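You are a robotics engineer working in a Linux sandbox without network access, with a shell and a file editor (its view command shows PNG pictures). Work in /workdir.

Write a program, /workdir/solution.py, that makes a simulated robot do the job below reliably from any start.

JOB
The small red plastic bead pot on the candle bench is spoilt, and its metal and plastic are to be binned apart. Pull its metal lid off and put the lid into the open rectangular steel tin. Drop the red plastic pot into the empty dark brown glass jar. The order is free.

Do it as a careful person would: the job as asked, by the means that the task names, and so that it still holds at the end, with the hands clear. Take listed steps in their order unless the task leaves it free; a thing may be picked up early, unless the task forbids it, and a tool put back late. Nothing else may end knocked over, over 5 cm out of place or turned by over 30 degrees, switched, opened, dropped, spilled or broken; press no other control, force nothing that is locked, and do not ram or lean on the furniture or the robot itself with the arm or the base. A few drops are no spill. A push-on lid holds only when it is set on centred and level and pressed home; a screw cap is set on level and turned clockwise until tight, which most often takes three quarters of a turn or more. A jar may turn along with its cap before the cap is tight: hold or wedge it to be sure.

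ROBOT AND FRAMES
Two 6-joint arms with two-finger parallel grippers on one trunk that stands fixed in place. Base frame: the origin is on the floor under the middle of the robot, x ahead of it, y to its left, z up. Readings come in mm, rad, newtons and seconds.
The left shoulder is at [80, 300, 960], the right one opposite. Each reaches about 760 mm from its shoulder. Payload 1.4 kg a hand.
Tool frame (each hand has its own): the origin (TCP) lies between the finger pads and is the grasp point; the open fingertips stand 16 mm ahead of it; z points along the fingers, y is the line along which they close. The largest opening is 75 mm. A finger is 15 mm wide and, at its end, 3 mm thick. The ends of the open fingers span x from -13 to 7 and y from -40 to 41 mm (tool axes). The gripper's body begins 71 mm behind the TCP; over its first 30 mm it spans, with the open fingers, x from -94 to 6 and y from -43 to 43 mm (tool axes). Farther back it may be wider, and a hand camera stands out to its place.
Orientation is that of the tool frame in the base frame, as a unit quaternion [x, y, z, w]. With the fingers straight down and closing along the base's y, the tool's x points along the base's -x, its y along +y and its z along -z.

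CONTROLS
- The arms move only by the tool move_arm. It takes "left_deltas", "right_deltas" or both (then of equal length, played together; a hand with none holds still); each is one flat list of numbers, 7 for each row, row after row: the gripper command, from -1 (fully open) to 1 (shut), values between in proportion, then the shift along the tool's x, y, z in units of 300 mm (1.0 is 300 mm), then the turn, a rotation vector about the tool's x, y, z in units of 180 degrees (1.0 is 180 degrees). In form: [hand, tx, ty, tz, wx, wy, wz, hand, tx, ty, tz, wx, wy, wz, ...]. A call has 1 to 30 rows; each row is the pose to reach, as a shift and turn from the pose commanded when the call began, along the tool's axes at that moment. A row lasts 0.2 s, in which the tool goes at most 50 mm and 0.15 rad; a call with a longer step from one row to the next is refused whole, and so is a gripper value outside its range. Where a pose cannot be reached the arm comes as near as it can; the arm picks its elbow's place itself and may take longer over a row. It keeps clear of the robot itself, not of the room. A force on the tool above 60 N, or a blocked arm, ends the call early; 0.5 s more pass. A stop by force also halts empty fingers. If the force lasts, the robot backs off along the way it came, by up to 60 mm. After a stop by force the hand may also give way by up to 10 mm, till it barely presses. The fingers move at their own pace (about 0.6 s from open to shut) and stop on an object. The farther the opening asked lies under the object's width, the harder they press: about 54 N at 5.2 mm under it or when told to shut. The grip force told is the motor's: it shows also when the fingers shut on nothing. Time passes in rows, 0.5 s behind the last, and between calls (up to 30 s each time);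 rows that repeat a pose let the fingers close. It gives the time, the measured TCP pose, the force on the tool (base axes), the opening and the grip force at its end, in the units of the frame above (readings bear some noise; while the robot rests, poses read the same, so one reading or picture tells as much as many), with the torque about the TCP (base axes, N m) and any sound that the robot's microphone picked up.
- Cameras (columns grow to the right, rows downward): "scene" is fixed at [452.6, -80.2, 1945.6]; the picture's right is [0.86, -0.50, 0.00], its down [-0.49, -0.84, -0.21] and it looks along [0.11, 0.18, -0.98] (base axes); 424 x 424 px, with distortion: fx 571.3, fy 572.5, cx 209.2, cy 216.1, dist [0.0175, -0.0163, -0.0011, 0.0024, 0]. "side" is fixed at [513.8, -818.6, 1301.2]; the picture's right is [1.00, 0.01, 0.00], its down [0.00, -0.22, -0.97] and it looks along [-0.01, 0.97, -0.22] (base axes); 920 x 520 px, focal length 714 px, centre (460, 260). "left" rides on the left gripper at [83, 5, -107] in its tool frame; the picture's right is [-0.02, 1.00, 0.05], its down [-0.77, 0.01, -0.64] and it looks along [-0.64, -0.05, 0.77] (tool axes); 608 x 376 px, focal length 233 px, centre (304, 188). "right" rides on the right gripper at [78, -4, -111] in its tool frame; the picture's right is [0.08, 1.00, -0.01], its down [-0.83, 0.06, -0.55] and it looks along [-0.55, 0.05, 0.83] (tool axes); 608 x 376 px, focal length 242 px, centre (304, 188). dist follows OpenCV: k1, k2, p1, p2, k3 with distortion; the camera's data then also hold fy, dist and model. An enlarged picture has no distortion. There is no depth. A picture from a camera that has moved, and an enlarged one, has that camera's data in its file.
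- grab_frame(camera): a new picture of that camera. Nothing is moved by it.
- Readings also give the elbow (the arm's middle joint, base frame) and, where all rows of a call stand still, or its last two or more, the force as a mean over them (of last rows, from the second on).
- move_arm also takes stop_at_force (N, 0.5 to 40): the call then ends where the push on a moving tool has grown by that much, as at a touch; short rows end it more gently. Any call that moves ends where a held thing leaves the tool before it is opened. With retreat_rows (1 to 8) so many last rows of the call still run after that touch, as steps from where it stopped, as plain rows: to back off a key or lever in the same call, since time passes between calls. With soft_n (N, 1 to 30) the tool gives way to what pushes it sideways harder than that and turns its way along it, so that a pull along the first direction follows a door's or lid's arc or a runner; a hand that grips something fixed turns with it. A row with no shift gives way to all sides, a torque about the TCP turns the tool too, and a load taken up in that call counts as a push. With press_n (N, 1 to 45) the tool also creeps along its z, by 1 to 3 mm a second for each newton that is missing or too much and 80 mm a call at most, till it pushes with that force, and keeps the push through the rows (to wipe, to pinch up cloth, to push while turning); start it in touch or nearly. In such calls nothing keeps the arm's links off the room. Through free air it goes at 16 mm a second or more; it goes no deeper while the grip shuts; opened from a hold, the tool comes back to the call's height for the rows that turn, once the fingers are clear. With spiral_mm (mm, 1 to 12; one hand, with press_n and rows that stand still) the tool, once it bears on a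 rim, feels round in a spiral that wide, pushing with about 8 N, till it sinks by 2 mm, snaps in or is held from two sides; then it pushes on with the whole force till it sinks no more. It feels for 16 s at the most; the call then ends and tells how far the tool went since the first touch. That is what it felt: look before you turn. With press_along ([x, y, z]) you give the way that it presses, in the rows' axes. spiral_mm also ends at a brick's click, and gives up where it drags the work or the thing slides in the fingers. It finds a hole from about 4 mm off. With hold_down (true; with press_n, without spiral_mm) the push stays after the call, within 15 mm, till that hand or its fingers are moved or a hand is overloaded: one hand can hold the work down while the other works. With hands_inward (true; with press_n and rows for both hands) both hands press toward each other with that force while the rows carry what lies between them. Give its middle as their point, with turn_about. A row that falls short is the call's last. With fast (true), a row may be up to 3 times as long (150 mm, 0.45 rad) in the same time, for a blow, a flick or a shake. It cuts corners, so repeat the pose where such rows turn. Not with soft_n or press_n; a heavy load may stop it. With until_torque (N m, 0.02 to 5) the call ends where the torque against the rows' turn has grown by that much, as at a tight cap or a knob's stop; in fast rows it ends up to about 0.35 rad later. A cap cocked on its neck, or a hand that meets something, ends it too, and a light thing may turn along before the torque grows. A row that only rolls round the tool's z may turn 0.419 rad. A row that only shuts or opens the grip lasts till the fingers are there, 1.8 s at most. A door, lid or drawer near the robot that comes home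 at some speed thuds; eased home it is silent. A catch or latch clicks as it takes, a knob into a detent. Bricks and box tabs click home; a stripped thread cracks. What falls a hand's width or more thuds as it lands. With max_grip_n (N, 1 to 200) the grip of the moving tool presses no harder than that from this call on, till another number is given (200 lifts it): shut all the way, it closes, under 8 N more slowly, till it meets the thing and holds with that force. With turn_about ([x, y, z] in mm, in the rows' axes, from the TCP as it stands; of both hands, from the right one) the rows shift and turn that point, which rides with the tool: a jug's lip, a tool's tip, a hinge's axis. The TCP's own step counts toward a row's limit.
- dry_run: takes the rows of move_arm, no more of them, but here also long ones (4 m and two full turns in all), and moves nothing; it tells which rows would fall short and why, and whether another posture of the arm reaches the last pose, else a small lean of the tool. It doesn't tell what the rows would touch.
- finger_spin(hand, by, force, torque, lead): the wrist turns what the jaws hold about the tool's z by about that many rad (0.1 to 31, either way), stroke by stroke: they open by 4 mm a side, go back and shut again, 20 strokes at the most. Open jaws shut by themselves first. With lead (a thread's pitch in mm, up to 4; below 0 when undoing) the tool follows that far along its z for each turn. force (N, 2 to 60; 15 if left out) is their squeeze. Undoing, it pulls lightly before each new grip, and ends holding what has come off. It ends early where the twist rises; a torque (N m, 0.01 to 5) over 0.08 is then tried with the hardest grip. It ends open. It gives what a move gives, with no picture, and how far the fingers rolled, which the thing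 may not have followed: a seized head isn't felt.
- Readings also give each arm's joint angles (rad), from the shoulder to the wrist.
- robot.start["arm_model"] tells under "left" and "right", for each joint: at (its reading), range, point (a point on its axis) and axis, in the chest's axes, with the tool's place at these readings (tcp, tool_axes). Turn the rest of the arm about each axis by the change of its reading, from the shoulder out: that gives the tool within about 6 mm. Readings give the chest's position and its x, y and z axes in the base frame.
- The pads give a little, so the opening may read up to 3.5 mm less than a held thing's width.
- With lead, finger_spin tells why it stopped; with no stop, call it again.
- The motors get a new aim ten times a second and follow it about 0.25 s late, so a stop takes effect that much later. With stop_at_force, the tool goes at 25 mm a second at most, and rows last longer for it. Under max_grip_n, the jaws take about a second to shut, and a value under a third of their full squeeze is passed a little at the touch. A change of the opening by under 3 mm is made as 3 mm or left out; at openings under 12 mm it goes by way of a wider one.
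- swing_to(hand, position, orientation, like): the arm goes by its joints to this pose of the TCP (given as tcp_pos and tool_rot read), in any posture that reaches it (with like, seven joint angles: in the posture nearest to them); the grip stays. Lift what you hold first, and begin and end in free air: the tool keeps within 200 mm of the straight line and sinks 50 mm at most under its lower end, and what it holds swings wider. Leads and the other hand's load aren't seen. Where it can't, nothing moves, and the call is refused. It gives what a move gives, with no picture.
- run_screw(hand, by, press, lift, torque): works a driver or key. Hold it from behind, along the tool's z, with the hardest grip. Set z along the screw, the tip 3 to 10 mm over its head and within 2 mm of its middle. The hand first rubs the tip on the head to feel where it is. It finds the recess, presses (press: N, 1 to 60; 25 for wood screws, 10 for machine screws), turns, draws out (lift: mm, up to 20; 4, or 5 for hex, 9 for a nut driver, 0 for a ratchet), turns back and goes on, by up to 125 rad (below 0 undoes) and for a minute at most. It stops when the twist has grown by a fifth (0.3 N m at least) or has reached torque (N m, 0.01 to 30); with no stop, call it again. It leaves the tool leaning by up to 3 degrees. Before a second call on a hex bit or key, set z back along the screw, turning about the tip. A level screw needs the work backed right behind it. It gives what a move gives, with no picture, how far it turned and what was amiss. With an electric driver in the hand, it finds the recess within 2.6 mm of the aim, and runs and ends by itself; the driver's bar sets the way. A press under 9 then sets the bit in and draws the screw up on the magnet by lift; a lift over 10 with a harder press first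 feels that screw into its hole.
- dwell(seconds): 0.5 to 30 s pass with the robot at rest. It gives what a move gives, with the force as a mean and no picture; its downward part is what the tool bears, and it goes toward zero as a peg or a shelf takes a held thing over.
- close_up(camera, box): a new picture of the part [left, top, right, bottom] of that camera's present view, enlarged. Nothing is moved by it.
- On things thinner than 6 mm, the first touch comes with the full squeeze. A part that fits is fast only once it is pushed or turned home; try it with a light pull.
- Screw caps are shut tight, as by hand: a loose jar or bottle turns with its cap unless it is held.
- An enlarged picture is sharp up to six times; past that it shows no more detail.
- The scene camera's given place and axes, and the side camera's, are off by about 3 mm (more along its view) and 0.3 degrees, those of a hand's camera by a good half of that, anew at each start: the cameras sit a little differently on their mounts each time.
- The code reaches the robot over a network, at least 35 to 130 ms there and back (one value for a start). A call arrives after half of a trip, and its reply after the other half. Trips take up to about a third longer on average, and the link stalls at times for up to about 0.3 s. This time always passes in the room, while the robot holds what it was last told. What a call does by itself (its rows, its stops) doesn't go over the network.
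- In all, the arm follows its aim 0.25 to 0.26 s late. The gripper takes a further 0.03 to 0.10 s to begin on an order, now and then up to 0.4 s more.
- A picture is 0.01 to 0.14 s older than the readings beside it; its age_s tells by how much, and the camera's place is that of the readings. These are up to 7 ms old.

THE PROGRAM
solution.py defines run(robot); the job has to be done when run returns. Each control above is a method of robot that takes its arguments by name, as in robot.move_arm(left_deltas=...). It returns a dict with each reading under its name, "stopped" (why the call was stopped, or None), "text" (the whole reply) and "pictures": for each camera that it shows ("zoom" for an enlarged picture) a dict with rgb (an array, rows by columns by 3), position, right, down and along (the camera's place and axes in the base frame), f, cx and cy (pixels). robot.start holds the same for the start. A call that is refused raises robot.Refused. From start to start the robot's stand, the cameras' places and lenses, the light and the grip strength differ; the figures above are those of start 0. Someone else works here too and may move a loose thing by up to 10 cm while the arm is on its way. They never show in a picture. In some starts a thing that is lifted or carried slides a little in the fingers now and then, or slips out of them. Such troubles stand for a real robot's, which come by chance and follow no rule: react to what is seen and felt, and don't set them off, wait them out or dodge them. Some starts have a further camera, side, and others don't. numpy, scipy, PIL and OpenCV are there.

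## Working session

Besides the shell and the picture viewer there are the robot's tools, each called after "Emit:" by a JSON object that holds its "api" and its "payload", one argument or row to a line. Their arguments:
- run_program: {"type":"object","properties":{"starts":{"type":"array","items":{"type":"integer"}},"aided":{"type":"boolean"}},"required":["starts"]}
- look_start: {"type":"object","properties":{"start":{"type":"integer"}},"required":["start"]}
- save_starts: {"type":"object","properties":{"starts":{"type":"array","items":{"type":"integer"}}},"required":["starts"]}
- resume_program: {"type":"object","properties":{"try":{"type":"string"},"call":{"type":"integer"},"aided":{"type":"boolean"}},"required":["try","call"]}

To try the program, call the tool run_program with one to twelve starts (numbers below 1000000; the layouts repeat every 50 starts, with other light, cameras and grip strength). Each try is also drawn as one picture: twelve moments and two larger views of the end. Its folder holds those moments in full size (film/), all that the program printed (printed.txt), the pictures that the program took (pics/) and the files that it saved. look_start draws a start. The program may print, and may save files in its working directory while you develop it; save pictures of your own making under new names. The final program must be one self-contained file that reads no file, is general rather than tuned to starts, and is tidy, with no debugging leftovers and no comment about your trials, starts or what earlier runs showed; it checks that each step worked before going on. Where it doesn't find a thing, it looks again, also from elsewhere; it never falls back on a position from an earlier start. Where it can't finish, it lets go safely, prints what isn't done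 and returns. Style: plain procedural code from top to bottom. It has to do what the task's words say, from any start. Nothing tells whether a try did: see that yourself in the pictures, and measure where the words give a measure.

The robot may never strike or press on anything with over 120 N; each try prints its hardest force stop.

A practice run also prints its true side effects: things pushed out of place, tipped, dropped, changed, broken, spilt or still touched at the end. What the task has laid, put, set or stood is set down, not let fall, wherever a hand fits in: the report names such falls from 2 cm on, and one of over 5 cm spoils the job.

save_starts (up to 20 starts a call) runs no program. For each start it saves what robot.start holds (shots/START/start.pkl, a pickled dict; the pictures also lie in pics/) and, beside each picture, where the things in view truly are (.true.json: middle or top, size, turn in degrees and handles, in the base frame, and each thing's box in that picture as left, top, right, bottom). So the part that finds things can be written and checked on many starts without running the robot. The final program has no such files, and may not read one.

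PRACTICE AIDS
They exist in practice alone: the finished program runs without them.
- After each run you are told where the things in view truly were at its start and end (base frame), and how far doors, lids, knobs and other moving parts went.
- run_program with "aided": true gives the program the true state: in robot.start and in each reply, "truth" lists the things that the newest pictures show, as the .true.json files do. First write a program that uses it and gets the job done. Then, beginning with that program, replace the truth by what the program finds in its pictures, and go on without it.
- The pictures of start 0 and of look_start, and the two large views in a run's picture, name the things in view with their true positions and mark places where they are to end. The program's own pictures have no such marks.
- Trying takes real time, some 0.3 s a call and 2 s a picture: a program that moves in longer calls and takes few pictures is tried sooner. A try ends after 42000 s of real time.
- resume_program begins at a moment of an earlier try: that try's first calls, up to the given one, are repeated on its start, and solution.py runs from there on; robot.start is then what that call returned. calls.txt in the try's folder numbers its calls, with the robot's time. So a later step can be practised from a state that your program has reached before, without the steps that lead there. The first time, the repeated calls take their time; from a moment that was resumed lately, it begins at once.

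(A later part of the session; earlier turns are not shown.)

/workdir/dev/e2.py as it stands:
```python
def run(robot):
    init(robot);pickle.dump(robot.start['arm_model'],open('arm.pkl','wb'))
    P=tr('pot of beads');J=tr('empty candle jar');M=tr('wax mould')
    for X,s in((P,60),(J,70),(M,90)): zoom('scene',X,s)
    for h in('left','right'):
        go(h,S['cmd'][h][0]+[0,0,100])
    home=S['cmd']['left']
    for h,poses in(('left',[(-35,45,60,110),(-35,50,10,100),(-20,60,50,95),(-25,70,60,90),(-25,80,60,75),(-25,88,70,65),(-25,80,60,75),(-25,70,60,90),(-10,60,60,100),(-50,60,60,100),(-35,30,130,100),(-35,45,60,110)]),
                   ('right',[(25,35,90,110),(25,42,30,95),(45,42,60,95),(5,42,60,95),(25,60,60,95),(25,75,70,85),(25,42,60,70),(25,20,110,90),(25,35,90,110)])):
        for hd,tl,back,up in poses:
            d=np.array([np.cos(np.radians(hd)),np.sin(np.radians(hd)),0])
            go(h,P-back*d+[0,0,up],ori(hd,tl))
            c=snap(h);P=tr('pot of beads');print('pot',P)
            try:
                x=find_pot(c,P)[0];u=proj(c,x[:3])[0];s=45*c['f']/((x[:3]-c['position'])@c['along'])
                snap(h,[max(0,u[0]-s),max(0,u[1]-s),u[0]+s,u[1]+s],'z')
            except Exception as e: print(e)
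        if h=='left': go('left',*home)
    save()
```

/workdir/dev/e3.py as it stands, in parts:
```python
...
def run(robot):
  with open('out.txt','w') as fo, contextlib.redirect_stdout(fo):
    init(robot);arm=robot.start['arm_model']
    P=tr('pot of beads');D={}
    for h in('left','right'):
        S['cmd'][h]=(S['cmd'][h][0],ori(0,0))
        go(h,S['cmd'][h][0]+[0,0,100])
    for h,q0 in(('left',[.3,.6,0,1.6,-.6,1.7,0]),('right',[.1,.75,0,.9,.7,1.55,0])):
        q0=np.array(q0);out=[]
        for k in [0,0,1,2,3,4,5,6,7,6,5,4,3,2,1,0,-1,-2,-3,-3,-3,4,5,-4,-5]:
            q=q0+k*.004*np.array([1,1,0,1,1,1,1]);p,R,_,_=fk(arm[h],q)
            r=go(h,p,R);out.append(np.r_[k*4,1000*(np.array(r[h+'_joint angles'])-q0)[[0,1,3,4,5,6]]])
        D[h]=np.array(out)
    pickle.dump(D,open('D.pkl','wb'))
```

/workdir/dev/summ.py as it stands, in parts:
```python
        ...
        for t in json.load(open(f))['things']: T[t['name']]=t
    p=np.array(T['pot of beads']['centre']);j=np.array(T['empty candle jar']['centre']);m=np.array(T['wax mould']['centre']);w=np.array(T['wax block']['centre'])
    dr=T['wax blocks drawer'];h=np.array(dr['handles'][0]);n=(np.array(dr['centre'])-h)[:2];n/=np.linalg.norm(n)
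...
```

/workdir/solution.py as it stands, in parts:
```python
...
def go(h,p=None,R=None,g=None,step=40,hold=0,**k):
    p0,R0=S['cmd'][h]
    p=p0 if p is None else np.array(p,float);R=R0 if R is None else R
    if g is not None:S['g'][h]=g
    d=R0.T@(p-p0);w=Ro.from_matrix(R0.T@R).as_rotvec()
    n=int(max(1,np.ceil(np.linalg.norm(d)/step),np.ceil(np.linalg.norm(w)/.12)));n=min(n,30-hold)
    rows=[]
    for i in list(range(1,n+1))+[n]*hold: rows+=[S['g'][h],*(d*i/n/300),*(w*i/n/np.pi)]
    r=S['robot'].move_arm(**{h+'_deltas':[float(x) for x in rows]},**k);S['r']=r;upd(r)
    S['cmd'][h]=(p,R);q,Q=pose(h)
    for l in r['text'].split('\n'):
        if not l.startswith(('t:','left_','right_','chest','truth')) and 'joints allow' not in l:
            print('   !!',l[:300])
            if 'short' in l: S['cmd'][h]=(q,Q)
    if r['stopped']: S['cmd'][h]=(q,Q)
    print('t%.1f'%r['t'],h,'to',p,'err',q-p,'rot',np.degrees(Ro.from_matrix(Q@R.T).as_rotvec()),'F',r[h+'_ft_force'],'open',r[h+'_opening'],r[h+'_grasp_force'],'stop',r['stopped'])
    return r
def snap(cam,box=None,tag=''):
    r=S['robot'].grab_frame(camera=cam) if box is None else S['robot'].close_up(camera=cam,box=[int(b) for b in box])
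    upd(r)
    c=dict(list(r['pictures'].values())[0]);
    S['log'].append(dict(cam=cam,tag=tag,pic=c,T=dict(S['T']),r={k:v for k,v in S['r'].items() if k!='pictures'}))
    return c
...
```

```bash
cd /workdir; mkdir -p src; cat > src/a_base.py <<'E'
"""Pull the metal lid off the red bead pot, put the lid into the steel tin and drop the pot into the glass jar.

Lengths are in mm. "True" poses are in the base frame as the scene camera gives it; each arm's
readings are tied to that frame by what its hand camera sees.
"""
import cv2
import numpy as np
from scipy import ndimage
from scipy.spatial.transform import Rotation

UP = np.array([0.0, 0.0, 1.0])
OPEN = 75.0
JOINTS = [0, 1, 3, 4, 5, 6]                      # the readings that belong to real joints
STICTION = np.array([3, 9, 6, 3, 3, 2]) * 1e-3   # rad by which a moving joint trails its aim
LEAST_ELBOW = 0.40                               # rad, a little short of the stretched arm

POT_RADIUS, POT_HEIGHT = 21.7, 40.0
LID_RADIUS, LID_HEIGHT = 22.7, 10.0
JAR_RADIUS, JAR_HEIGHT, MOUTH_RADIUS = 44.0, 77.0, 31.7
TIN_HALF, TIN_HEIGHT = np.array([50.0, 40.0]), 50.0


# ---------------------------------------------------------------- geometry

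def unit(v):
    return v / np.linalg.norm(v, axis=-1, keepdims=True)


def level(heading):
    """The level direction with this heading (degrees)."""
    return np.array([np.cos(np.radians(heading)), np.sin(np.radians(heading)), 0.0])


def tool_axes(heading, tilt):
    """Fingers that close along a level line, raised by tilt degrees from straight down."""
    z = np.sin(np.radians(tilt)) * level(heading) - np.cos(np.radians(tilt)) * UP
    y = level(heading + 90)
    return np.column_stack([np.cross(y, z), y, z])


def turn_matrix(rotvec):
    return Rotation.from_rotvec(rotvec).as_matrix()


def turn_vector(matrix):
    return Rotation.from_matrix(matrix).as_rotvec()


# ---------------------------------------------------------------- arms

def make_arm(robot, side):
    model = robot.start["arm_model"][side]
    chest = np.array(robot.start["chest position"])
    limits = np.array(model["range"])[JOINTS] + [0.04, -0.04]
    limits[2, 0] = LEAST_ELBOW
    arm = {
        "robot": robot, "side": side, "limits": limits,
        "at": np.array(model["at"])[JOINTS],
        "axis": unit(np.array(model["axis"])[JOINTS]),
        "point": np.array(model["point"])[JOINTS] + chest,
        "tcp": np.array(model["tcp"]) + chest,
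        "tool": turn_matrix(turn_vector(np.array(model["tool_axes"]).T)),
        "error": np.zeros(9),                    # six joint offsets and a shift of the whole arm
        "doubt": np.diag(np.r_[np.radians([0.8, 2, 2, 2.5, 1.5, 2.5]), 5, 5, 6] ** 2),
        "lag": np.array([0, 0.005, -0.01, 0, 0, 0]),
        "mount": np.zeros(3),                    # how far the camera sits off its stated place
        "width": OPEN,
    }
    read(arm, robot.start)
    arm["aim"] = arm["q"] + arm["lag"]
    return arm


def read(arm, reply):
    side = arm["side"]
    arm["q"] = np.array(reply[side + "_joint angles"])[JOINTS]
    arm["opening"] = reply[side + "_opening"]
    arm["force"] = np.array(reply[side + "_ft_force"])


def kinematics(arm, q):
    """Tool position, tool axes and Jacobian at these joint angles."""
    R, t = np.eye(3), np.zeros(3)
    axes, points = [], []
    turns = turn_matrix(arm["axis"] * (q - arm["at"])[:, None])
    for axis, point, turn in zip(arm["axis"], arm["point"], turns):
        axes.append(R @ axis)
        points.append(R @ point + t)
        t = t + R @ (point - turn @ point)
        R = R @ turn
    p = R @ arm["tcp"] + t
    return p, R @ arm["tool"], np.vstack([np.cross(axes, p - np.array(points)).T, np.array(axes).T])


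def true_pose(arm, q=None):
    p, R, _ = kinematics(arm, (arm["q"] if q is None else q) + arm["error"][:6])
    return p + arm["error"][6:], R


def solve(arm, p, R, q=None):
    """The joint readings that come nearest to a true pose, and by how many mm they miss it."""
    q = arm["at"] if q is None else q
    weight = np.array([1, 1, 1, 150, 150, 150])
    low, high = arm["limits"].T
    for _ in range(40):
        here, axes, J = kinematics(arm, q + arm["error"][:6])
        miss = weight * np.r_[p - here - arm["error"][6:], turn_vector(R @ axes.T)]
        J = weight[:, None] * J
        step = np.linalg.solve(J.T @ J + 30 * np.eye(6), J.T @ miss)
        J = J * ~((q <= low) & (step < 0) | (q >= high) & (step > 0))
        step = np.linalg.solve(J.T @ J + 30 * np.eye(6), J.T @ miss)
        if abs(step).max() < 1e-4:
            break
        q = np.clip(q + step * min(1, 0.3 / abs(step).max()), low, high)
    return q, np.linalg.norm(miss)


def rows_for(arm, aims):
    p0, R0, _ = kinematics(arm, arm["aim"])
    rows = []
    for aim in aims:
        p, R, _ = kinematics(arm, aim)
        rows += [1 - 2 * arm["width"] / OPEN, *(R0.T @ (p - p0) / 300), *(turn_vector(R0.T @ R) / np.pi)]
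    return [float(v) for v in rows]


def play(parts, **options):
    """Play lists of joint aims, given as (arm, aims) pairs. True if all rows ran."""
    deltas = {arm["side"] + "_deltas": rows_for(arm, aims) for arm, aims in parts}
    reply = parts[0][0]["robot"].move_arm(**deltas, **options)
    whole = not reply["stopped"] and "short by" not in reply["text"]
    for arm, aims in parts:
        read(arm, reply)
        arm["aim"] = aims[-1] if whole else arm["q"] + arm["lag"]
    return whole


def move(arm, p, R=None, pace=25):
    """Ease the tool along a straight line to a true pose, at about pace mm a row."""
    before = q = arm["q"]
    p0, R0 = true_pose(arm)
    turn = np.zeros(3) if R is None else turn_vector(R @ R0.T)
    count = int(max(np.linalg.norm(p - p0) / pace, np.linalg.norm(turn) / 0.075)) + 1
    aim, aims = arm["aim"], []
    for share in (1 - np.cos(np.pi * np.arange(1, count + 1) / count)) / 2:
        last = q
        q, _ = solve(arm, p0 + share * (p - p0), turn_matrix(share * turn) @ R0, q)
        aim = np.where(abs(q - last) > 0.0015, q + arm["lag"] + STICTION * np.sign(q - last), aim + q - last)
        aims.append(np.clip(aim, *(arm["limits"] + [-0.03, 0.03]).T))
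    for first in range(0, count, 30):
        if not play([(arm, aims[first:first + 30])]):
            return False
    trail = arm["aim"] - arm["q"]
    arm["lag"] = np.clip(np.clip(arm["lag"], trail - STICTION, trail + STICTION), -0.05, 0.05)
    moved = abs(arm["q"] - before) > 0.004
    arm["lag"][moved] = np.clip(trail - STICTION * np.sign(q - last), -0.05, 0.05)[moved]
    return True


def settle(arm, p, R, within=1.2, pace=25):
    """Move to a true pose and take out what friction leaves over."""
    for _ in range(5):
        if not move(arm, p, R, pace):
            return False
        if np.linalg.norm(true_pose(arm)[0] - p) < within:
            break
    return np.linalg.norm(true_pose(arm)[0] - p) < within + 3


def grip(arm, width, **options):
    arm["width"] = width
    play([(arm, [arm["aim"]] * 2)], **options)


E
cat > src/b_pic.py <<'E'
# ---------------------------------------------------------------- pictures

def project(view, points):
    d = np.asarray(points) - view["position"]
    x, y = d @ view["right"] / (d @ view["along"]), d @ view["down"] / (d @ view["along"])
    if view.get("dist") is not None:
        k1, k2, p1, p2, k3 = view["dist"]
        r = x * x + y * y
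        gain = 1 + r * (k1 + r * (k2 + r * k3))
        x, y = x * gain + 2 * p1 * x * y + p2 * (r + 2 * x * x), y * gain + 2 * p2 * x * y + p1 * (r + 2 * y * y)
    return np.stack([view["cx"] + view["f"] * x, view["cy"] + view.get("fy", view["f"]) * y], axis=-1)


def ray(view, pixel):
    x, y = (pixel[0] - view["cx"]) / view["f"], (pixel[1] - view["cy"]) / view["f"]
    return unit(view["along"] + x * view["right"] + y * view["down"])


def scale(view, point):
    """Pixels to the mm at a point."""
    return view["f"] / max((point - view["position"]) @ view["along"], 30)


def sample(image, pixels):
    """An image's values (with a last axis for its channels) at any array of pixel places."""
    where = [pixels[..., 1] - 0.5, pixels[..., 0] - 0.5]
    return np.stack([ndimage.map_coordinates(plane, where, order=1, mode="nearest")
                     for plane in np.moveaxis(np.atleast_3d(image), 2, 0)], axis=-1)


def in_view(view, pixels):
    return ((pixels > 2) & (pixels < np.array(view["rgb"].shape[1::-1]) - 2)).all(axis=-1)


def picture(robot, camera):
    return robot.grab_frame(camera=camera)["pictures"][camera]


def enlarged(robot, camera, view, point, reach):
    """A close-up of what lies within reach of a point, or None if the camera doesn't look there."""
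    size = np.array(view["rgb"].shape[1::-1])
    middle = project(view, point)
    if not in_view(view, middle):
        return None
    half = min(max(reach * scale(view, point), size[1] / 12), size[1] / 2) * size / size[1]
    middle = np.clip(middle, half, size - half)
    box = [int(round(v)) for v in np.r_[middle - half, middle + half]]
    return robot.close_up(camera=camera, box=box)["pictures"]["zoom"]


def corrected(arm, view):
    """A hand camera's picture with the camera where it truly is, as far as that is known."""
    read_p, read_R, _ = kinematics(arm, arm["q"])
    p, R = true_pose(arm)
    place, axes = arm["camera"]
    return dict(view, position=p + R @ (place + arm["mount"]), right=R @ axes[0], down=R @ axes[1], along=R @ axes[2])


def shades(view, blur=0.8):
    return np.log(cv2.GaussianBlur(view["rgb"].astype(np.float32), (0, 0), blur) + 20)


def redness(view):
    r, g, b = cv2.split(cv2.GaussianBlur(view["rgb"].astype(np.float32), (0, 0), 0.8))
    return (r - g - np.maximum(g - b, 0)) / (r + g + b + 20)


def contrast(image, pixels, normals):
    """Edge strength: for one channel the fall along the normals, for colours any change."""
    change = sample(image, pixels - normals) - sample(image, pixels + normals)
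    return change[..., 0] if image.ndim == 2 else np.linalg.norm(change, axis=-1)


def outline(view, points, tangents):
    """Where a curve lies in the picture, with its normals."""
    pixels = project(view, points)
    along = unit(project(view, points + 0.05 * tangents) - pixels)
    return pixels, along[..., ::-1] * [-1, 1]


def fit_edges(view, image, shape, guess, doubt, widths):
    """Fit shape(x) -> (points, tangents) to an image's edges, searching ever more narrowly (mm).

    Gives x and the share of the outline that lies on an edge.
    """
    x = np.array(guess, float)
    prior = 1 / np.square(np.array(doubt, float))
    k = scale(view, shape(x)[0].mean(axis=0))
    for width in widths:
        pixels, normals = outline(view, *shape(x))
        steps = np.linspace(-1, 1, 2 * int(3 * width * k) + 7)
        tried = pixels[:, None] + (width * k + 1) * steps[:, None] * normals[:, None]
        strength = np.maximum(contrast(image, tried, normals[:, None]), 0) * in_view(view, tried)
        best = np.arange(len(pixels)), np.argmax(strength * np.exp(-0.5 * steps ** 2), axis=1)
        trust = np.minimum(strength[best] / (np.median(strength[best]) + 1e-3), 1)
        for _ in range(3):
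            pixels = project(view, shape(x)[0])
            gap = ((tried[best] - pixels) * normals).sum(axis=1) / k
            J = np.array([((project(view, shape(x + d)[0]) - pixels) * normals).sum(axis=1) / k / 0.05
                          for d in 0.05 * np.eye(len(x))]).T
            w = trust / (1 + (gap / max(0.3, width / 3)) ** 2) ** 2
            x += np.linalg.solve(J.T @ (w[:, None] * J) + np.diag(prior), J.T @ (w * gap) + prior * (guess - x))
    return x, np.mean((abs(gap) < 0.5) & (trust > 0.3))


def grid(*axes):
    return np.stack(np.meshgrid(*axes, indexing="ij"), axis=-1).reshape(-1, len(axes))


# ---------------------------------------------------------------- what the hands see

def finger_shape():
    """The edges of the open fingers that a hand's camera sees, in tool axes."""
    z = np.linspace(10, -35, 16)
    outer = np.column_stack([8.1 - 0.07 * z, np.interp(-z, [-10, 16, 35], [39.9, 43.0, 49.4]), z])
    z = np.linspace(13, -23, 13)
    inner = np.column_stack([0.85 * z - 20.6, np.interp(-z, [-1, 26], [38.25, 39.6]), z])
    curves = [curve * [1, side, 1] for curve in (outer, inner) for side in (-1, 1)]
    return np.vstack(curves), unit(np.vstack([np.gradient(curve, axis=0) for curve in curves]))


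def find_mount(arm):
    """Measure, from the open fingers in its picture, how the hand's camera sits on its bracket."""
    view = arm["robot"].start["pictures"][arm["side"]]
    arm["camera"] = ((view["position"] - arm["tcp"]) @ arm["tool"],
                     np.array([view["right"], view["down"], view["along"]]) @ arm["tool"])
    points, tangents = finger_shape()
    points, tangents = arm["tcp"] + points @ arm["tool"].T, tangents @ arm["tool"].T
    image = shades(view, 0.7)
    shifts = grid(*[np.arange(-6, 6.1, 1.0)] * 3)
    score = np.minimum(contrast(image, *outline(view, points + shifts[:, None], tangents)), 0.3).mean(axis=1)
    shift, share = fit_edges(view, image, lambda x: (points + x, tangents), shifts[score.argmax()], [3, 3, 3], [1, 0.6])
    if share > 0.5:
        arm["mount"] = -shift @ arm["tool"]


def axis_of(x):
    """The axis of a round thing whose pose is its middle and its lean along x and y in percent."""
    return unit(np.array([x[3], x[4], 100.0]))


def pot_shape(view, x):
    """The outline of the red wall of the pot under its lid."""
    middle, axis = x[:3], axis_of(x)
    away = view["position"] - middle
    above = away @ axis
    front = unit(away - above * axis)
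    limb = np.arccos(min(POT_RADIUS / (away @ front), 0.9))
    angles = np.r_[[-limb] * 14, [limb] * 14, np.tile(np.linspace(-0.93, 0.93, 22) * limb, 2)][:, None]
    heights = np.r_[np.tile(np.linspace(-17, 15, 14), 2), [-POT_HEIGHT / 2] * 22, [POT_HEIGHT / 2] * 22][:, None]
    radii = np.r_[[POT_RADIUS] * 50, [LID_RADIUS if above > POT_HEIGHT / 2 else POT_RADIUS] * 22][:, None]
    out = np.cos(angles) * front + np.sin(angles) * np.cross(axis, front)
    around = np.cross(axis, out)
    tangents = np.vstack([[-axis] * 14, [axis] * 14, around[28:50], -around[50:]])
    return middle + radii * out + heights * axis, tangents


def see_pot(arm, guess, spread):
    """Find the pot near a guess in the hand's camera. Gives its pose (see axis_of) or None."""
    view = corrected(arm, picture(arm["robot"], arm["side"]))
    red = redness(view)
    sight = unit(guess - view["position"])
    across = unit(np.cross(sight, UP))
    steps = np.arange(-spread, spread + 1, 2.0)
    shifts = grid(steps, steps, steps[::3]) @ np.array([across, np.cross(across, sight), sight])
    points, tangents = pot_shape(view, np.r_[guess, 0, 0])
    pixels, normals = outline(view, points[::2] + shifts[:, None], tangents[::2])
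    score = (contrast(cv2.GaussianBlur(red, (0, 0), 1.5), pixels, 3 * normals) * in_view(view, pixels)).mean(axis=1)
    x = np.r_[guess + shifts[score.argmax()], 0, 0]
    x, _ = fit_edges(view, red, lambda x: pot_shape(view, x), x, [30, 30, 30, 10, 10], [5, 3, 1.5, 1])
    close = enlarged(arm["robot"], arm["side"], view, x[:3], 42)
    if close is None or score.max() < 0.04:
        return None
    close = corrected(arm, close)
    x, share = fit_edges(close, redness(close), lambda x: pot_shape(close, x), x, [30, 30, 30, 15, 15], [3, 1.5, 1, 0.6])
    return x if share > 0.55 else None


def learn(arm, seen, middle, lean_doubt=0.006):
    """Correct the arm's errors so that a thing seen with this pose stands upright at middle."""
    p, _, J = kinematics(arm, arm["q"] + arm["error"][:6])
    lever, axis = seen[:3] - p - arm["error"][6:], axis_of(seen)
    H = np.block([[J[:3] + np.cross(J[3:].T, lever).T, np.eye(3)],
                  [np.cross(J[3:].T, axis).T[:2], np.zeros((2, 3))]])
    doubt = arm["doubt"] + np.diag(np.r_[[0.002] * 6, 1, 1, 1] ** 2)
    noise = np.diag(np.square([0.5, 0.5, 0.4, lean_doubt, lean_doubt]))
    gain = doubt @ H.T @ np.linalg.inv(H @ doubt @ H.T + noise)
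    arm["error"] = arm["error"] + gain @ np.r_[middle - seen[:3], -axis[:2]]
    arm["doubt"] = doubt - gain @ H @ doubt


E
cat > dev/shim.py <<'E'
# ---- dev shim
import pickle as _pk, sys as _sys, traceback as _tb, contextlib as _cl, time as _tm
np.set_printoptions(precision=1,suppress=True,linewidth=170)
DEV={'T':{},'n':0,'t':0,'pics':[],'fits':[]}
class _Wrap:
    def __init__(s,r): s._r=r; s.start=r.start; s.Refused=r.Refused; _upd(r.start)
    def __getattr__(s,n):
        f=getattr(s._r,n)
        def g(**k):
            r=f(**k);DEV['n']+=1;_upd(r);DEV['last']=r
            if 't' in r: DEV['t']=r['t'];DEV['r']=r
            for c,p in r['pictures'].items(): DEV['pics'].append((DEV['n'],k.get('camera'),c,_sys._getframe(2).f_code.co_name,{a:b for a,b in p.items() if a!='rgb'},dict(DEV['T'])))
            if n=='move_arm':
                for l in r['text'].split('\n'):
                    if not l.startswith(('t:','left_','right_','chest','truth')) and 'joints allow' not in l: print('   !!',DEV['n'],l[:300])
            return r
        return g
def _upd(r):
    t=r.get('truth') or []
    if isinstance(t,dict): t=t['things']
    for x in t: DEV['T'][x['name']]=x
def tr(n): return np.array(DEV['T'][{'pot':'pot of beads','lid':'bead pot lid','jar':'empty candle jar','tin':'wax mould','wax':'wax block'}[n]]['centre'])
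def _fmt(v):
    if isinstance(v,dict): return v.get('side','{}')
    if isinstance(v,np.ndarray):
        if v.shape==(3,3): return 'h%.0f/t%.0f/r%.0f'%(np.degrees(np.arctan2(-v[0,1],v[1,1])),np.degrees(np.arctan2(-v[2,0],-v[2,2])),np.degrees(np.arcsin(v[2,1])))
        return ' '.join(str(v).split()) if v.size<12 else 'arr'
    if isinstance(v,(tuple,list)): return '('+', '.join(_fmt(a) for a in v[:8])+')'
    if isinstance(v,(float,np.floating)): return '%.2f'%v
    if callable(v) or isinstance(v,_Wrap): return '.'
    return str(v)
def _trace(name):
    f=globals()[name]
    def g(*a,**k):
        r=f(*a,**k);x=''
        if name in('move','grip','settle'):
            p,R=true_pose(a[0]);x='at %s %s F %s open %s'%(_fmt(p-(a[1] if name!='grip' else 0)),_fmt(R),_fmt(a[0]['force']),a[0]['opening'])
        if name=='learn': x=_fmt(np.r_[np.degrees(a[0]['error'][:6]),a[0]['error'][6:]])
        if name=='find_mount': x=_fmt(a[0]['mount'])
        print('%d t%.0f'%(DEV['n'],DEV['t']),name,*[_fmt(v) for v in a],'->',_fmt(r),x)
        return r
    globals()[name]=g
_fe=fit_edges
def fit_edges(view,image,shape,*a,**k):
    r=_fe(view,image,shape,*a,**k)
    im=np.ascontiguousarray(view['rgb'][...,::-1]).copy()
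    for u in np.clip(np.nan_to_num(project(view,shape(r[0])[0])),-99,9999): cv2.circle(im,(int(u[0]),int(u[1])),1,(0,255,0),-1)
    cv2.putText(im,'%.2f'%r[1],(3,im.shape[0]-6),0,.7,(0,255,255),2)
    if DEV.get('save',True): cv2.imwrite('fit_%03d_%s.jpg'%(DEV['n'],_sys._getframe(1).f_code.co_name),im)
    DEV['im']=im
    return r
_run=run
def run(robot):
    for n in TRACE:
        if n in globals(): _trace(n)
    with open('out.txt','w') as fo,_cl.redirect_stdout(fo):
        try: _run(_Wrap(robot))
        except Exception: _tb.print_exc(file=fo)
    _pk.dump(DEV['pics'],open('pics.pkl','wb'))
    print(''.join(open('out.txt').readlines()[-2:])[-300:])
E
cat > dev/e5.py <<'E'
TRACE=['move','grip','learn','see_pot','find_mount']
def side(robot,P,reach=70):
    enlarged(robot,'side',robot.start['pictures']['side'],P,reach)
def run(robot):
    L,Rr=make_arm(robot,'left'),make_arm(robot,'right')
    P=tr('pot');zb=P[2]-20
    dr=DEV['T']['wax blocks drawer'];h=np.array(dr['handles'][0]);n=unit((np.array(dr['centre'])-h)*[1,1,0])
    for a in(L,Rr):
        find_mount(a);move(a,true_pose(a)[0]+[-10,0,105])
    move(Rr,P-70*level(35)+100*UP,tool_axes(35,42))
    learn(Rr,see_pot(Rr,P,50),P)
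    RB=tool_axes(45,40);G=P+25*UP-RB@[1,0,12]
    for d,u in((25,40),(0,22)):
        settle(Rr,G-d*level(45)+u*UP,RB,3);learn(Rr,see_pot(Rr,P,12),P)
    settle(Rr,G,RB,1,8);learn(Rr,see_pot(Rr,P,12),P);settle(Rr,G,RB,1,8)
    grip(Rr,0,max_grip_n=40);side(robot,P)
    x=see_pot(Rr,P,12);p,R=true_pose(Rr);held=(x[:3]-p)@R;print('held',held,tr('pot'))
    C=P+n*(80-(P-h)@n)+35*UP
    RB=tool_axes(60,40);move(Rr,true_pose(Rr)[0]+15*UP,pace=8)
    settle(Rr,C-RB@held,RB,2,10)
    x=see_pot(Rr,C,12);C=x[:3];side(robot,C);print(tr('pot'))
    RA=tool_axes(-30,88)
    move(L,C-120*level(-30)+70*UP,tool_axes(-30,70));learn(L,see_pot(L,C,50),C)
    G=C-9*level(-30)-9*UP
    for d,u in((60,15),(35,3)):
        settle(L,G-d*level(-30)+u*UP,RA,2,12);learn(L,see_pot(L,C,12),C)
    settle(L,G,RA,1,8);x=see_pot(L,C,12);side(robot,C)
    grip(L,0,max_grip_n=40);side(robot,C);see_pot(L,C,12);see_pot(Rr,C,12)
    K=np.array([80,80,80,40,10,10.])
    base={a['side']:(a['aim'].copy(),a['q'].copy(),true_pose(a)[0],kinematics(a,a['q'])[2][:3].T@UP/1000/K) for a in(L,Rr)}
    for F in range(2,31,2):
        ok=play([(a,[base[a['side']][0]+s*f*base[a['side']][3] for f in(F-1,F)]) for a,s in((L,-1),(Rr,1))])
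        picture(robot,'right')
        print(F,ok,*[(_fmt(true_pose(a)[0]-base[a['side']][2]),_fmt(a['force']),a['opening'],_fmt(np.round(1000*(a['q']-base[a['side']][1])).astype(int))) for a in(L,Rr)],tr('lid')-tr('pot'))
        if not ok or np.linalg.norm(tr('lid')-tr('pot'))>35:break
    side(robot,C,100);picture(robot,'left');enlarged(robot,'scene',robot.start['pictures']['scene'],C,100)
E
cat src/a_base.py src/b_pic.py dev/e5.py dev/shim.py > solution.py
```

```text
(no output)
```

Emit:
{"api": "run_program", "payload": {
  "starts": [8],
  "aided": true
}}

```text
start 8: the program ran to its end; ended at 50 s after 70 calls; force stops 0; side effects: bead jar is still touched; bead jar/cap is still touched; picture: runs/008_start8/film.png
truly, at the start (base frame, mm): pot of beads middle [485.0, -85.0, 927.0], turned 12.0 degrees; empty candle jar middle [687.0, 89.0, 945.0], turned 13.0 degrees; wax block middle [508.0, 239.0, 930.0], turned -95.0 degrees; grimy ring middle [577.0, -328.0, 910.0], turned 55.0 degrees; bead pot lid middle [485.0, -85.0, 952.0], turned 12.0 degrees; wax mould middle [626.0, -217.0, 932.0], turned 3.0 degrees; wicks drawer middle [611.0, 489.0, 691.0], slid to 0.0 (shut 0.0, open 400.0); wax blocks drawer middle [616.0, -48.0, 691.0], slid to 0.0 (shut 0.0, open 400.0)
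truly, at the end (base frame, mm): pot of beads middle [485.0, -76.0, 928.0], turned 27.0 degrees; empty candle jar middle [687.0, 89.0, 945.0], turned 13.0 degrees; bead pot lid middle [497.0, -75.0, 1017.0], turned 28.0 degrees; wax mould middle [626.0, -217.0, 932.0], turned 3.0 degrees; wax blocks drawer middle [616.0, -48.0, 691.0], slid to 0.0 (shut 0.0, open 400.0); grimy ring middle [577.0, -328.0, 910.0], turned 55.0 degrees; wax block middle [508.0, 239.0, 930.0], turned -95.0 degrees
truly, parts that move: wicks drawer slides from 0 (shut) to 400 (open) mm: 0 at the start, 0 to 0 on the way, 0 at the end; wax blocks drawer slides from 0 (shut) to 400 (open) mm: 0 at the start, 0 to 0 on the way, 0 at the end; wax melter tap turns from 0 (shut) to 90 (open) degrees: 0 at the start, 0 to 0 on the way, 0 at the end
   !! 66 heard: pop
8 True ('[ -7.1 6.8 -36.2]', '[0.5 0.1 1.8]', 43.0, '[ 2 40 28 18 4 2]') ('[ 6.3 5.2 24.6]', '[-4.7 -0.8 -4.2]', 44.9, '[ -1 -26 -29 -16 -21 -12]') [12.  1. 89.]
```

```bash
cd /workdir; cut -c1-220 runs/008_start8/out.txt; ls runs/008_start8/pics/*.png | tail -12
```

```text
0 t0 find_mount left -> None [-1.3 -0.8 -1.1]
1 t2 move left [298.5 300. 990.7] -> True at [-0.9 0.1 -1. ] h-1/t1/r0 F [ 0. -0.2 -2. ] open 75.0
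1 t2 find_mount right -> None [ 2.6 -1.1 -1. ]
2 t3 move right [ 298.7 -298.5 989.2] -> True at [-0.8 0.9 -0.4] h1/t0/r0 F [ 0.1 0.4 -2. ] open 75.0
3 t6 move right [ 427.7 -125.2 1027. ] h35/t42/r0 -> True at [-1.2 0.8 0.8] h35/t42/r0 F [ 0. -1. 0.2] open 75.0
5 t6 see_pot right [485. -85. 927.] 50 -> [491.1 -79.3 940.5 -7.7 2.3] 
5 t6 learn right [491.1 -79.3 940.5 -7.7 2.3] [485. -85. 927.] -> None [-0.6 1.1 0.2 1.4 -0.5 4.1 2.4 -2.3 1.6]
6 t8 move right [ 462.4 -107.6 1001.8] h45/t40/r0 25 -> True at [ 1. -0. 1.2] h45/t41/r-0 F [-5.3 -0.5 -2.2] open 75.0
8 t8 see_pot right [485. -85. 927.] 12 -> [482.2 -86.6 928.9 -2.4 -1.3] 
8 t8 learn right [482.2 -86.6 928.9 -2.4 -1.3] [485. -85. 927.] -> None [-0.5 1.9 -1.1 2.7 -0.2 4.3 5.1 -1.1 0.6]
9 t10 move right [480.1 -89.9 983.8] h45/t40/r0 25 -> True at [ 0.1 0.5 -0.4] h45/t40/r0 F [-5.1 -3. -2.3] open 75.0
11 t10 see_pot right [485. -85. 927.] 12 -> [482.4 -81.6 927.1 -1.7 -1.2] 
11 t10 learn right [482.4 -81.6 927.1 -1.7 -1.2] [485. -85. 927.] -> None [-0.8 2. -1.3 3.4 -0.7 3.5 8.9 -1.8 1.2]
12 t11 move right [480.1 -89.9 961.8] h45/t40/r0 8 -> True at [ 0.6 0. -1.7] h45/t40/r-0 F [ 4.3 0.5 -0.1] open 75.0
13 t12 move right [480.1 -89.9 961.8] h45/t40/r0 8 -> True at [ 0.1 1. -0.1] h45/t40/r-0 F [4.6 1.5 1.1] open 75.0
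14 t13 move right [480.1 -89.9 961.8] h45/t40/r0 8 -> True at [ 1. -0.6 -0.1] h45/t40/r-0 F [4.2 2.2 1.3] open 75.0
15 t14 move right [480.1 -89.9 961.8] h45/t40/r0 8 -> True at [ 0.2 -0.9 0.7] h45/t40/r0 F [3.1 2.1 1.4] open 75.0
16 t15 move right [480.1 -89.9 961.8] h45/t40/r0 8 -> True at [-0.4 1.2 -0.8] h45/t40/r-0 F [-2. -2.1 0.1] open 75.0
18 t15 see_pot right [485. -85. 927.] 12 -> [484.8 -83.5 927. -1.3 -1.3] 
18 t15 learn right [484.8 -83.5 927. -1.3 -1.3] [485. -85. 927.] -> None [-0.8 2. -1.2 3.7 -0.6 3.4 10.1 -2. 2.5]
19 t16 move right [480.1 -89.9 961.8] h45/t40/r0 8 -> True at [-0.7 -1.3 -0.8] h45/t40/r0 F [6.7 3.2 0.3] open 75.0
20 t17 move right [480.1 -89.9 961.8] h45/t40/r0 8 -> True at [-0.4 2.3 0.9] h45/t40/r-0 F [ 2.2 1.1 -0.4] open 75.0
21 t18 move right [480.1 -89.9 961.8] h45/t40/r0 8 -> True at [-0.9 0.4 -0.2] h45/t40/r0 F [4.2 1.8 0. ] open 75.0
22 t18 move right [480.1 -89.9 961.8] h45/t40/r0 8 -> True at [1. 1.7 4.1] h45/t41/r-0 F [-0.8 0. -1.2] open 75.0
23 t19 move right [480.1 -89.9 961.8] h45/t40/r0 8 -> True at [-0.5 -0.2 -1.1] h45/t40/r-0 F [3.6 1.9 2.1] open 75.0
24 t22 grip right 0 -> None at [479.9 -91.2 960.6] h45/t40/r-0 F [-1.4 0. 1.3] open 44.9
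27 t22 see_pot right [485. -85. 927.] 12 -> [484.3 -86.9 926.3 -1.1 -1.2] 
held [17.2  0.  30.3] [484. -84. 927.]
28 t23 move right [479.9 -91.2 975.6] -> True at [-2.8 -2.4 -4.4] h45/t39/r0 F [-4.9 -0.6 -4.2] open 44.9
29 t25 move right [488.2 -90.4 996.3] h60/t40/r0 10 -> True at [ 0.9 -1.2 2.1] h60/t40/r-0 F [ 0.1 1.2 -0.9] open 44.9
30 t25 move right [488.2 -90.4 996.3] h60/t40/r0 10 -> True at [-0.1 0.7 1.3] h60/t40/r-0 F [-2.1 -0.9 -1.1] open 44.9
32 t25 see_pot right [491.3 -84.9 962. ] 12 -> [491. -85. 963.6 -0.7 -1.5] 
[490. -82. 964.]
34 t30 move left [ 387.1 -25. 1033.6] h-30/t70/r0 -> True at [-1.5 -1.1 -1.1] h-30/t69/r-0 F [-2.7 4.3 -0.6] open 75.0
36 t30 see_pot left [491. -85. 963.6] 50 -> [482.8 -95.8 984.1 -3.4 5.3] 
36 t30 learn left [482.8 -95.8 984.1 -3.4 5.3] [491. -85. 963.6] -> None [-0.7 1.6 -0.4 2.2 0.6 -0.1 4.3 -0.3 3. ]
37 t32 move left [431.3 -50.5 969.6] h-30/t88/r0 12 -> True at [-1.2 0.1 3. ] h-30/t89/r0 F [-1.2 -1. 4.1] open 75.0
38 t33 move left [431.3 -50.5 969.6] h-30/t88/r0 12 -> True at [ 0.6 0.6 -2.7] h-30/t88/r0 F [-3.2 3.6 0.5] open 75.0
39 t34 move left [431.3 -50.5 969.6] h-30/t88/r0 12 -> True at [-0.1 -1.5 -0.4] h-30/t88/r0 F [ 1.2 -1.6 -3.4] open 75.0
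41 t34 see_pot left [491. -85. 963.6] 12 -> [490.3 -81. 965.4 -5.2 1.6] 
41 t34 learn left [490.3 -81. 965.4 -5.2 1.6] [491. -85. 963.6] -> None [-0.2 1.6 -0.7 4.3 2.3 1.3 6.3 -6.3 9.4]
42 t36 move left [452.9 -63. 957.6] h-30/t88/r0 12 -> True at [0.2 1.5 2. ] h-30/t88/r-0 F [-3.9 3.9 1.7] open 75.0
43 t36 move left [452.9 -63. 957.6] h-30/t88/r0 12 -> True at [-0.5 -1.5 0.2] h-30/t88/r-0 F [-2.3 3.3 3. ] open 75.0
45 t36 see_pot left [491. -85. 963.6] 12 -> [488.3 -83.8 960.4 0.6 -0.7] 
45 t36 learn left [488.3 -83.8 960.4 0.6 -0.7] [491. -85. 963.6] -> None [-0.2 1.2 -0.7 4.4 2.4 1.3 8.3 -7.6 8.7]
46 t38 move left [483.2 -80.5 954.6] h-30/t88/r0 8 -> True at [0.3 0.5 2.9] h-30/t89/r-0 F [-4.8 3.9 3.2] open 75.0
47 t39 move left [483.2 -80.5 954.6] h-30/t88/r0 8 -> True at [ 1.6 0.4 -0.2] h-30/t88/r0 F [-1. 1.2 -1.5] open 75.0
48 t40 move left [483.2 -80.5 954.6] h-30/t88/r0 8 -> True at [ 0.5 0.3 -1.1] h-30/t88/r0 F [ 2.2 -2.8 -1.2] open 75.0
49 t41 move left [483.2 -80.5 954.6] h-30/t88/r0 8 -> True at [ 0.1 1.6 -0.3] h-30/t88/r0 F [ 1.8 -2.5 -1. ] open 75.0
50 t42 move left [483.2 -80.5 954.6] h-30/t88/r0 8 -> True at [-0.7 -0. -0.5] h-30/t88/r0 F [-1.2 0.6 -2.6] open 75.0
52 t42 see_pot left [491. -85. 963.6] 12 -> [490.9 -83.3 963.8 1.6 -0.3] 
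54 t45 grip left 0 -> None at [483.3 -79.7 953.2] h-30/t88/r0 F [-0.1 0.3 0.5] open 43.0
57 t45 see_pot left [491. -85. 963.6] 12 -> [495.4 -86.9 969.7 -1.8 1.7] 
59 t45 see_pot right [491. -85. 963.6] 12 -> [491.2 -84.8 963.5 -1.3 -1.6] 
2 True ('[-0.6 -0.6 -1.1]', '[-0.1 -1.1 1.2]', 43.0, '[2 2 0 0 2 2]') ('[-0.1 -0.1 0.2]', '[-3. -0.7 -3.4]', 44.9, '[ 0 0 -1 2 0 -3]') [ 0.  0. 25.]
4 True ('[-0.4 -0.9 0.5]', '[-0.3 0.2 3.7]', 43.0, '[ 2 2 0 -7 2 2]') ('[ 0.4 -0.2 2.7]', '[ 0.6 0.1 -4.1]', 44.9, '[ -1 0 -10 9 -2 -5]') [-1.  0. 25.]
6 True ('[-0.4 -0.4 0.6]', '[ 0.5 -1.7 2.4]', 43.0, '[ 2 4 3 -17 4 2]') ('[ 0.3 -0.1 3.1]', '[-2.5 -1.7 -6.6]', 44.9, '[ 0 0 -12 12 -2 -14]') [ 0.  0. 26.]
   !! 66 heard: pop
8 True ('[ -7.1 6.8 -36.2]', '[0.5 0.1 1.8]', 43.0, '[ 2 40 28 18 4 2]') ('[ 6.3 5.2 24.6]', '[-4.7 -0.8 -4.2]', 44.9, '[ -1 -26 -29 -16 -21 -12]') [12.  1. 89.]
runs/008_start8/pics/062_zoom.png
runs/008_start8/pics/063_left.png
runs/008_start8/pics/064_zoom.png
runs/008_start8/pics/065_right.png
runs/008_start8/pics/066_zoom.png
runs/008_start8/pics/069_right.png
runs/008_start8/pics/071_right.png
runs/008_start8/pics/073_right.png
runs/008_start8/pics/075_right.png
runs/008_start8/pics/076_zoom.png
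runs/008_start8/pics/077_left.png
runs/008_start8/pics/078_zoom.png
```

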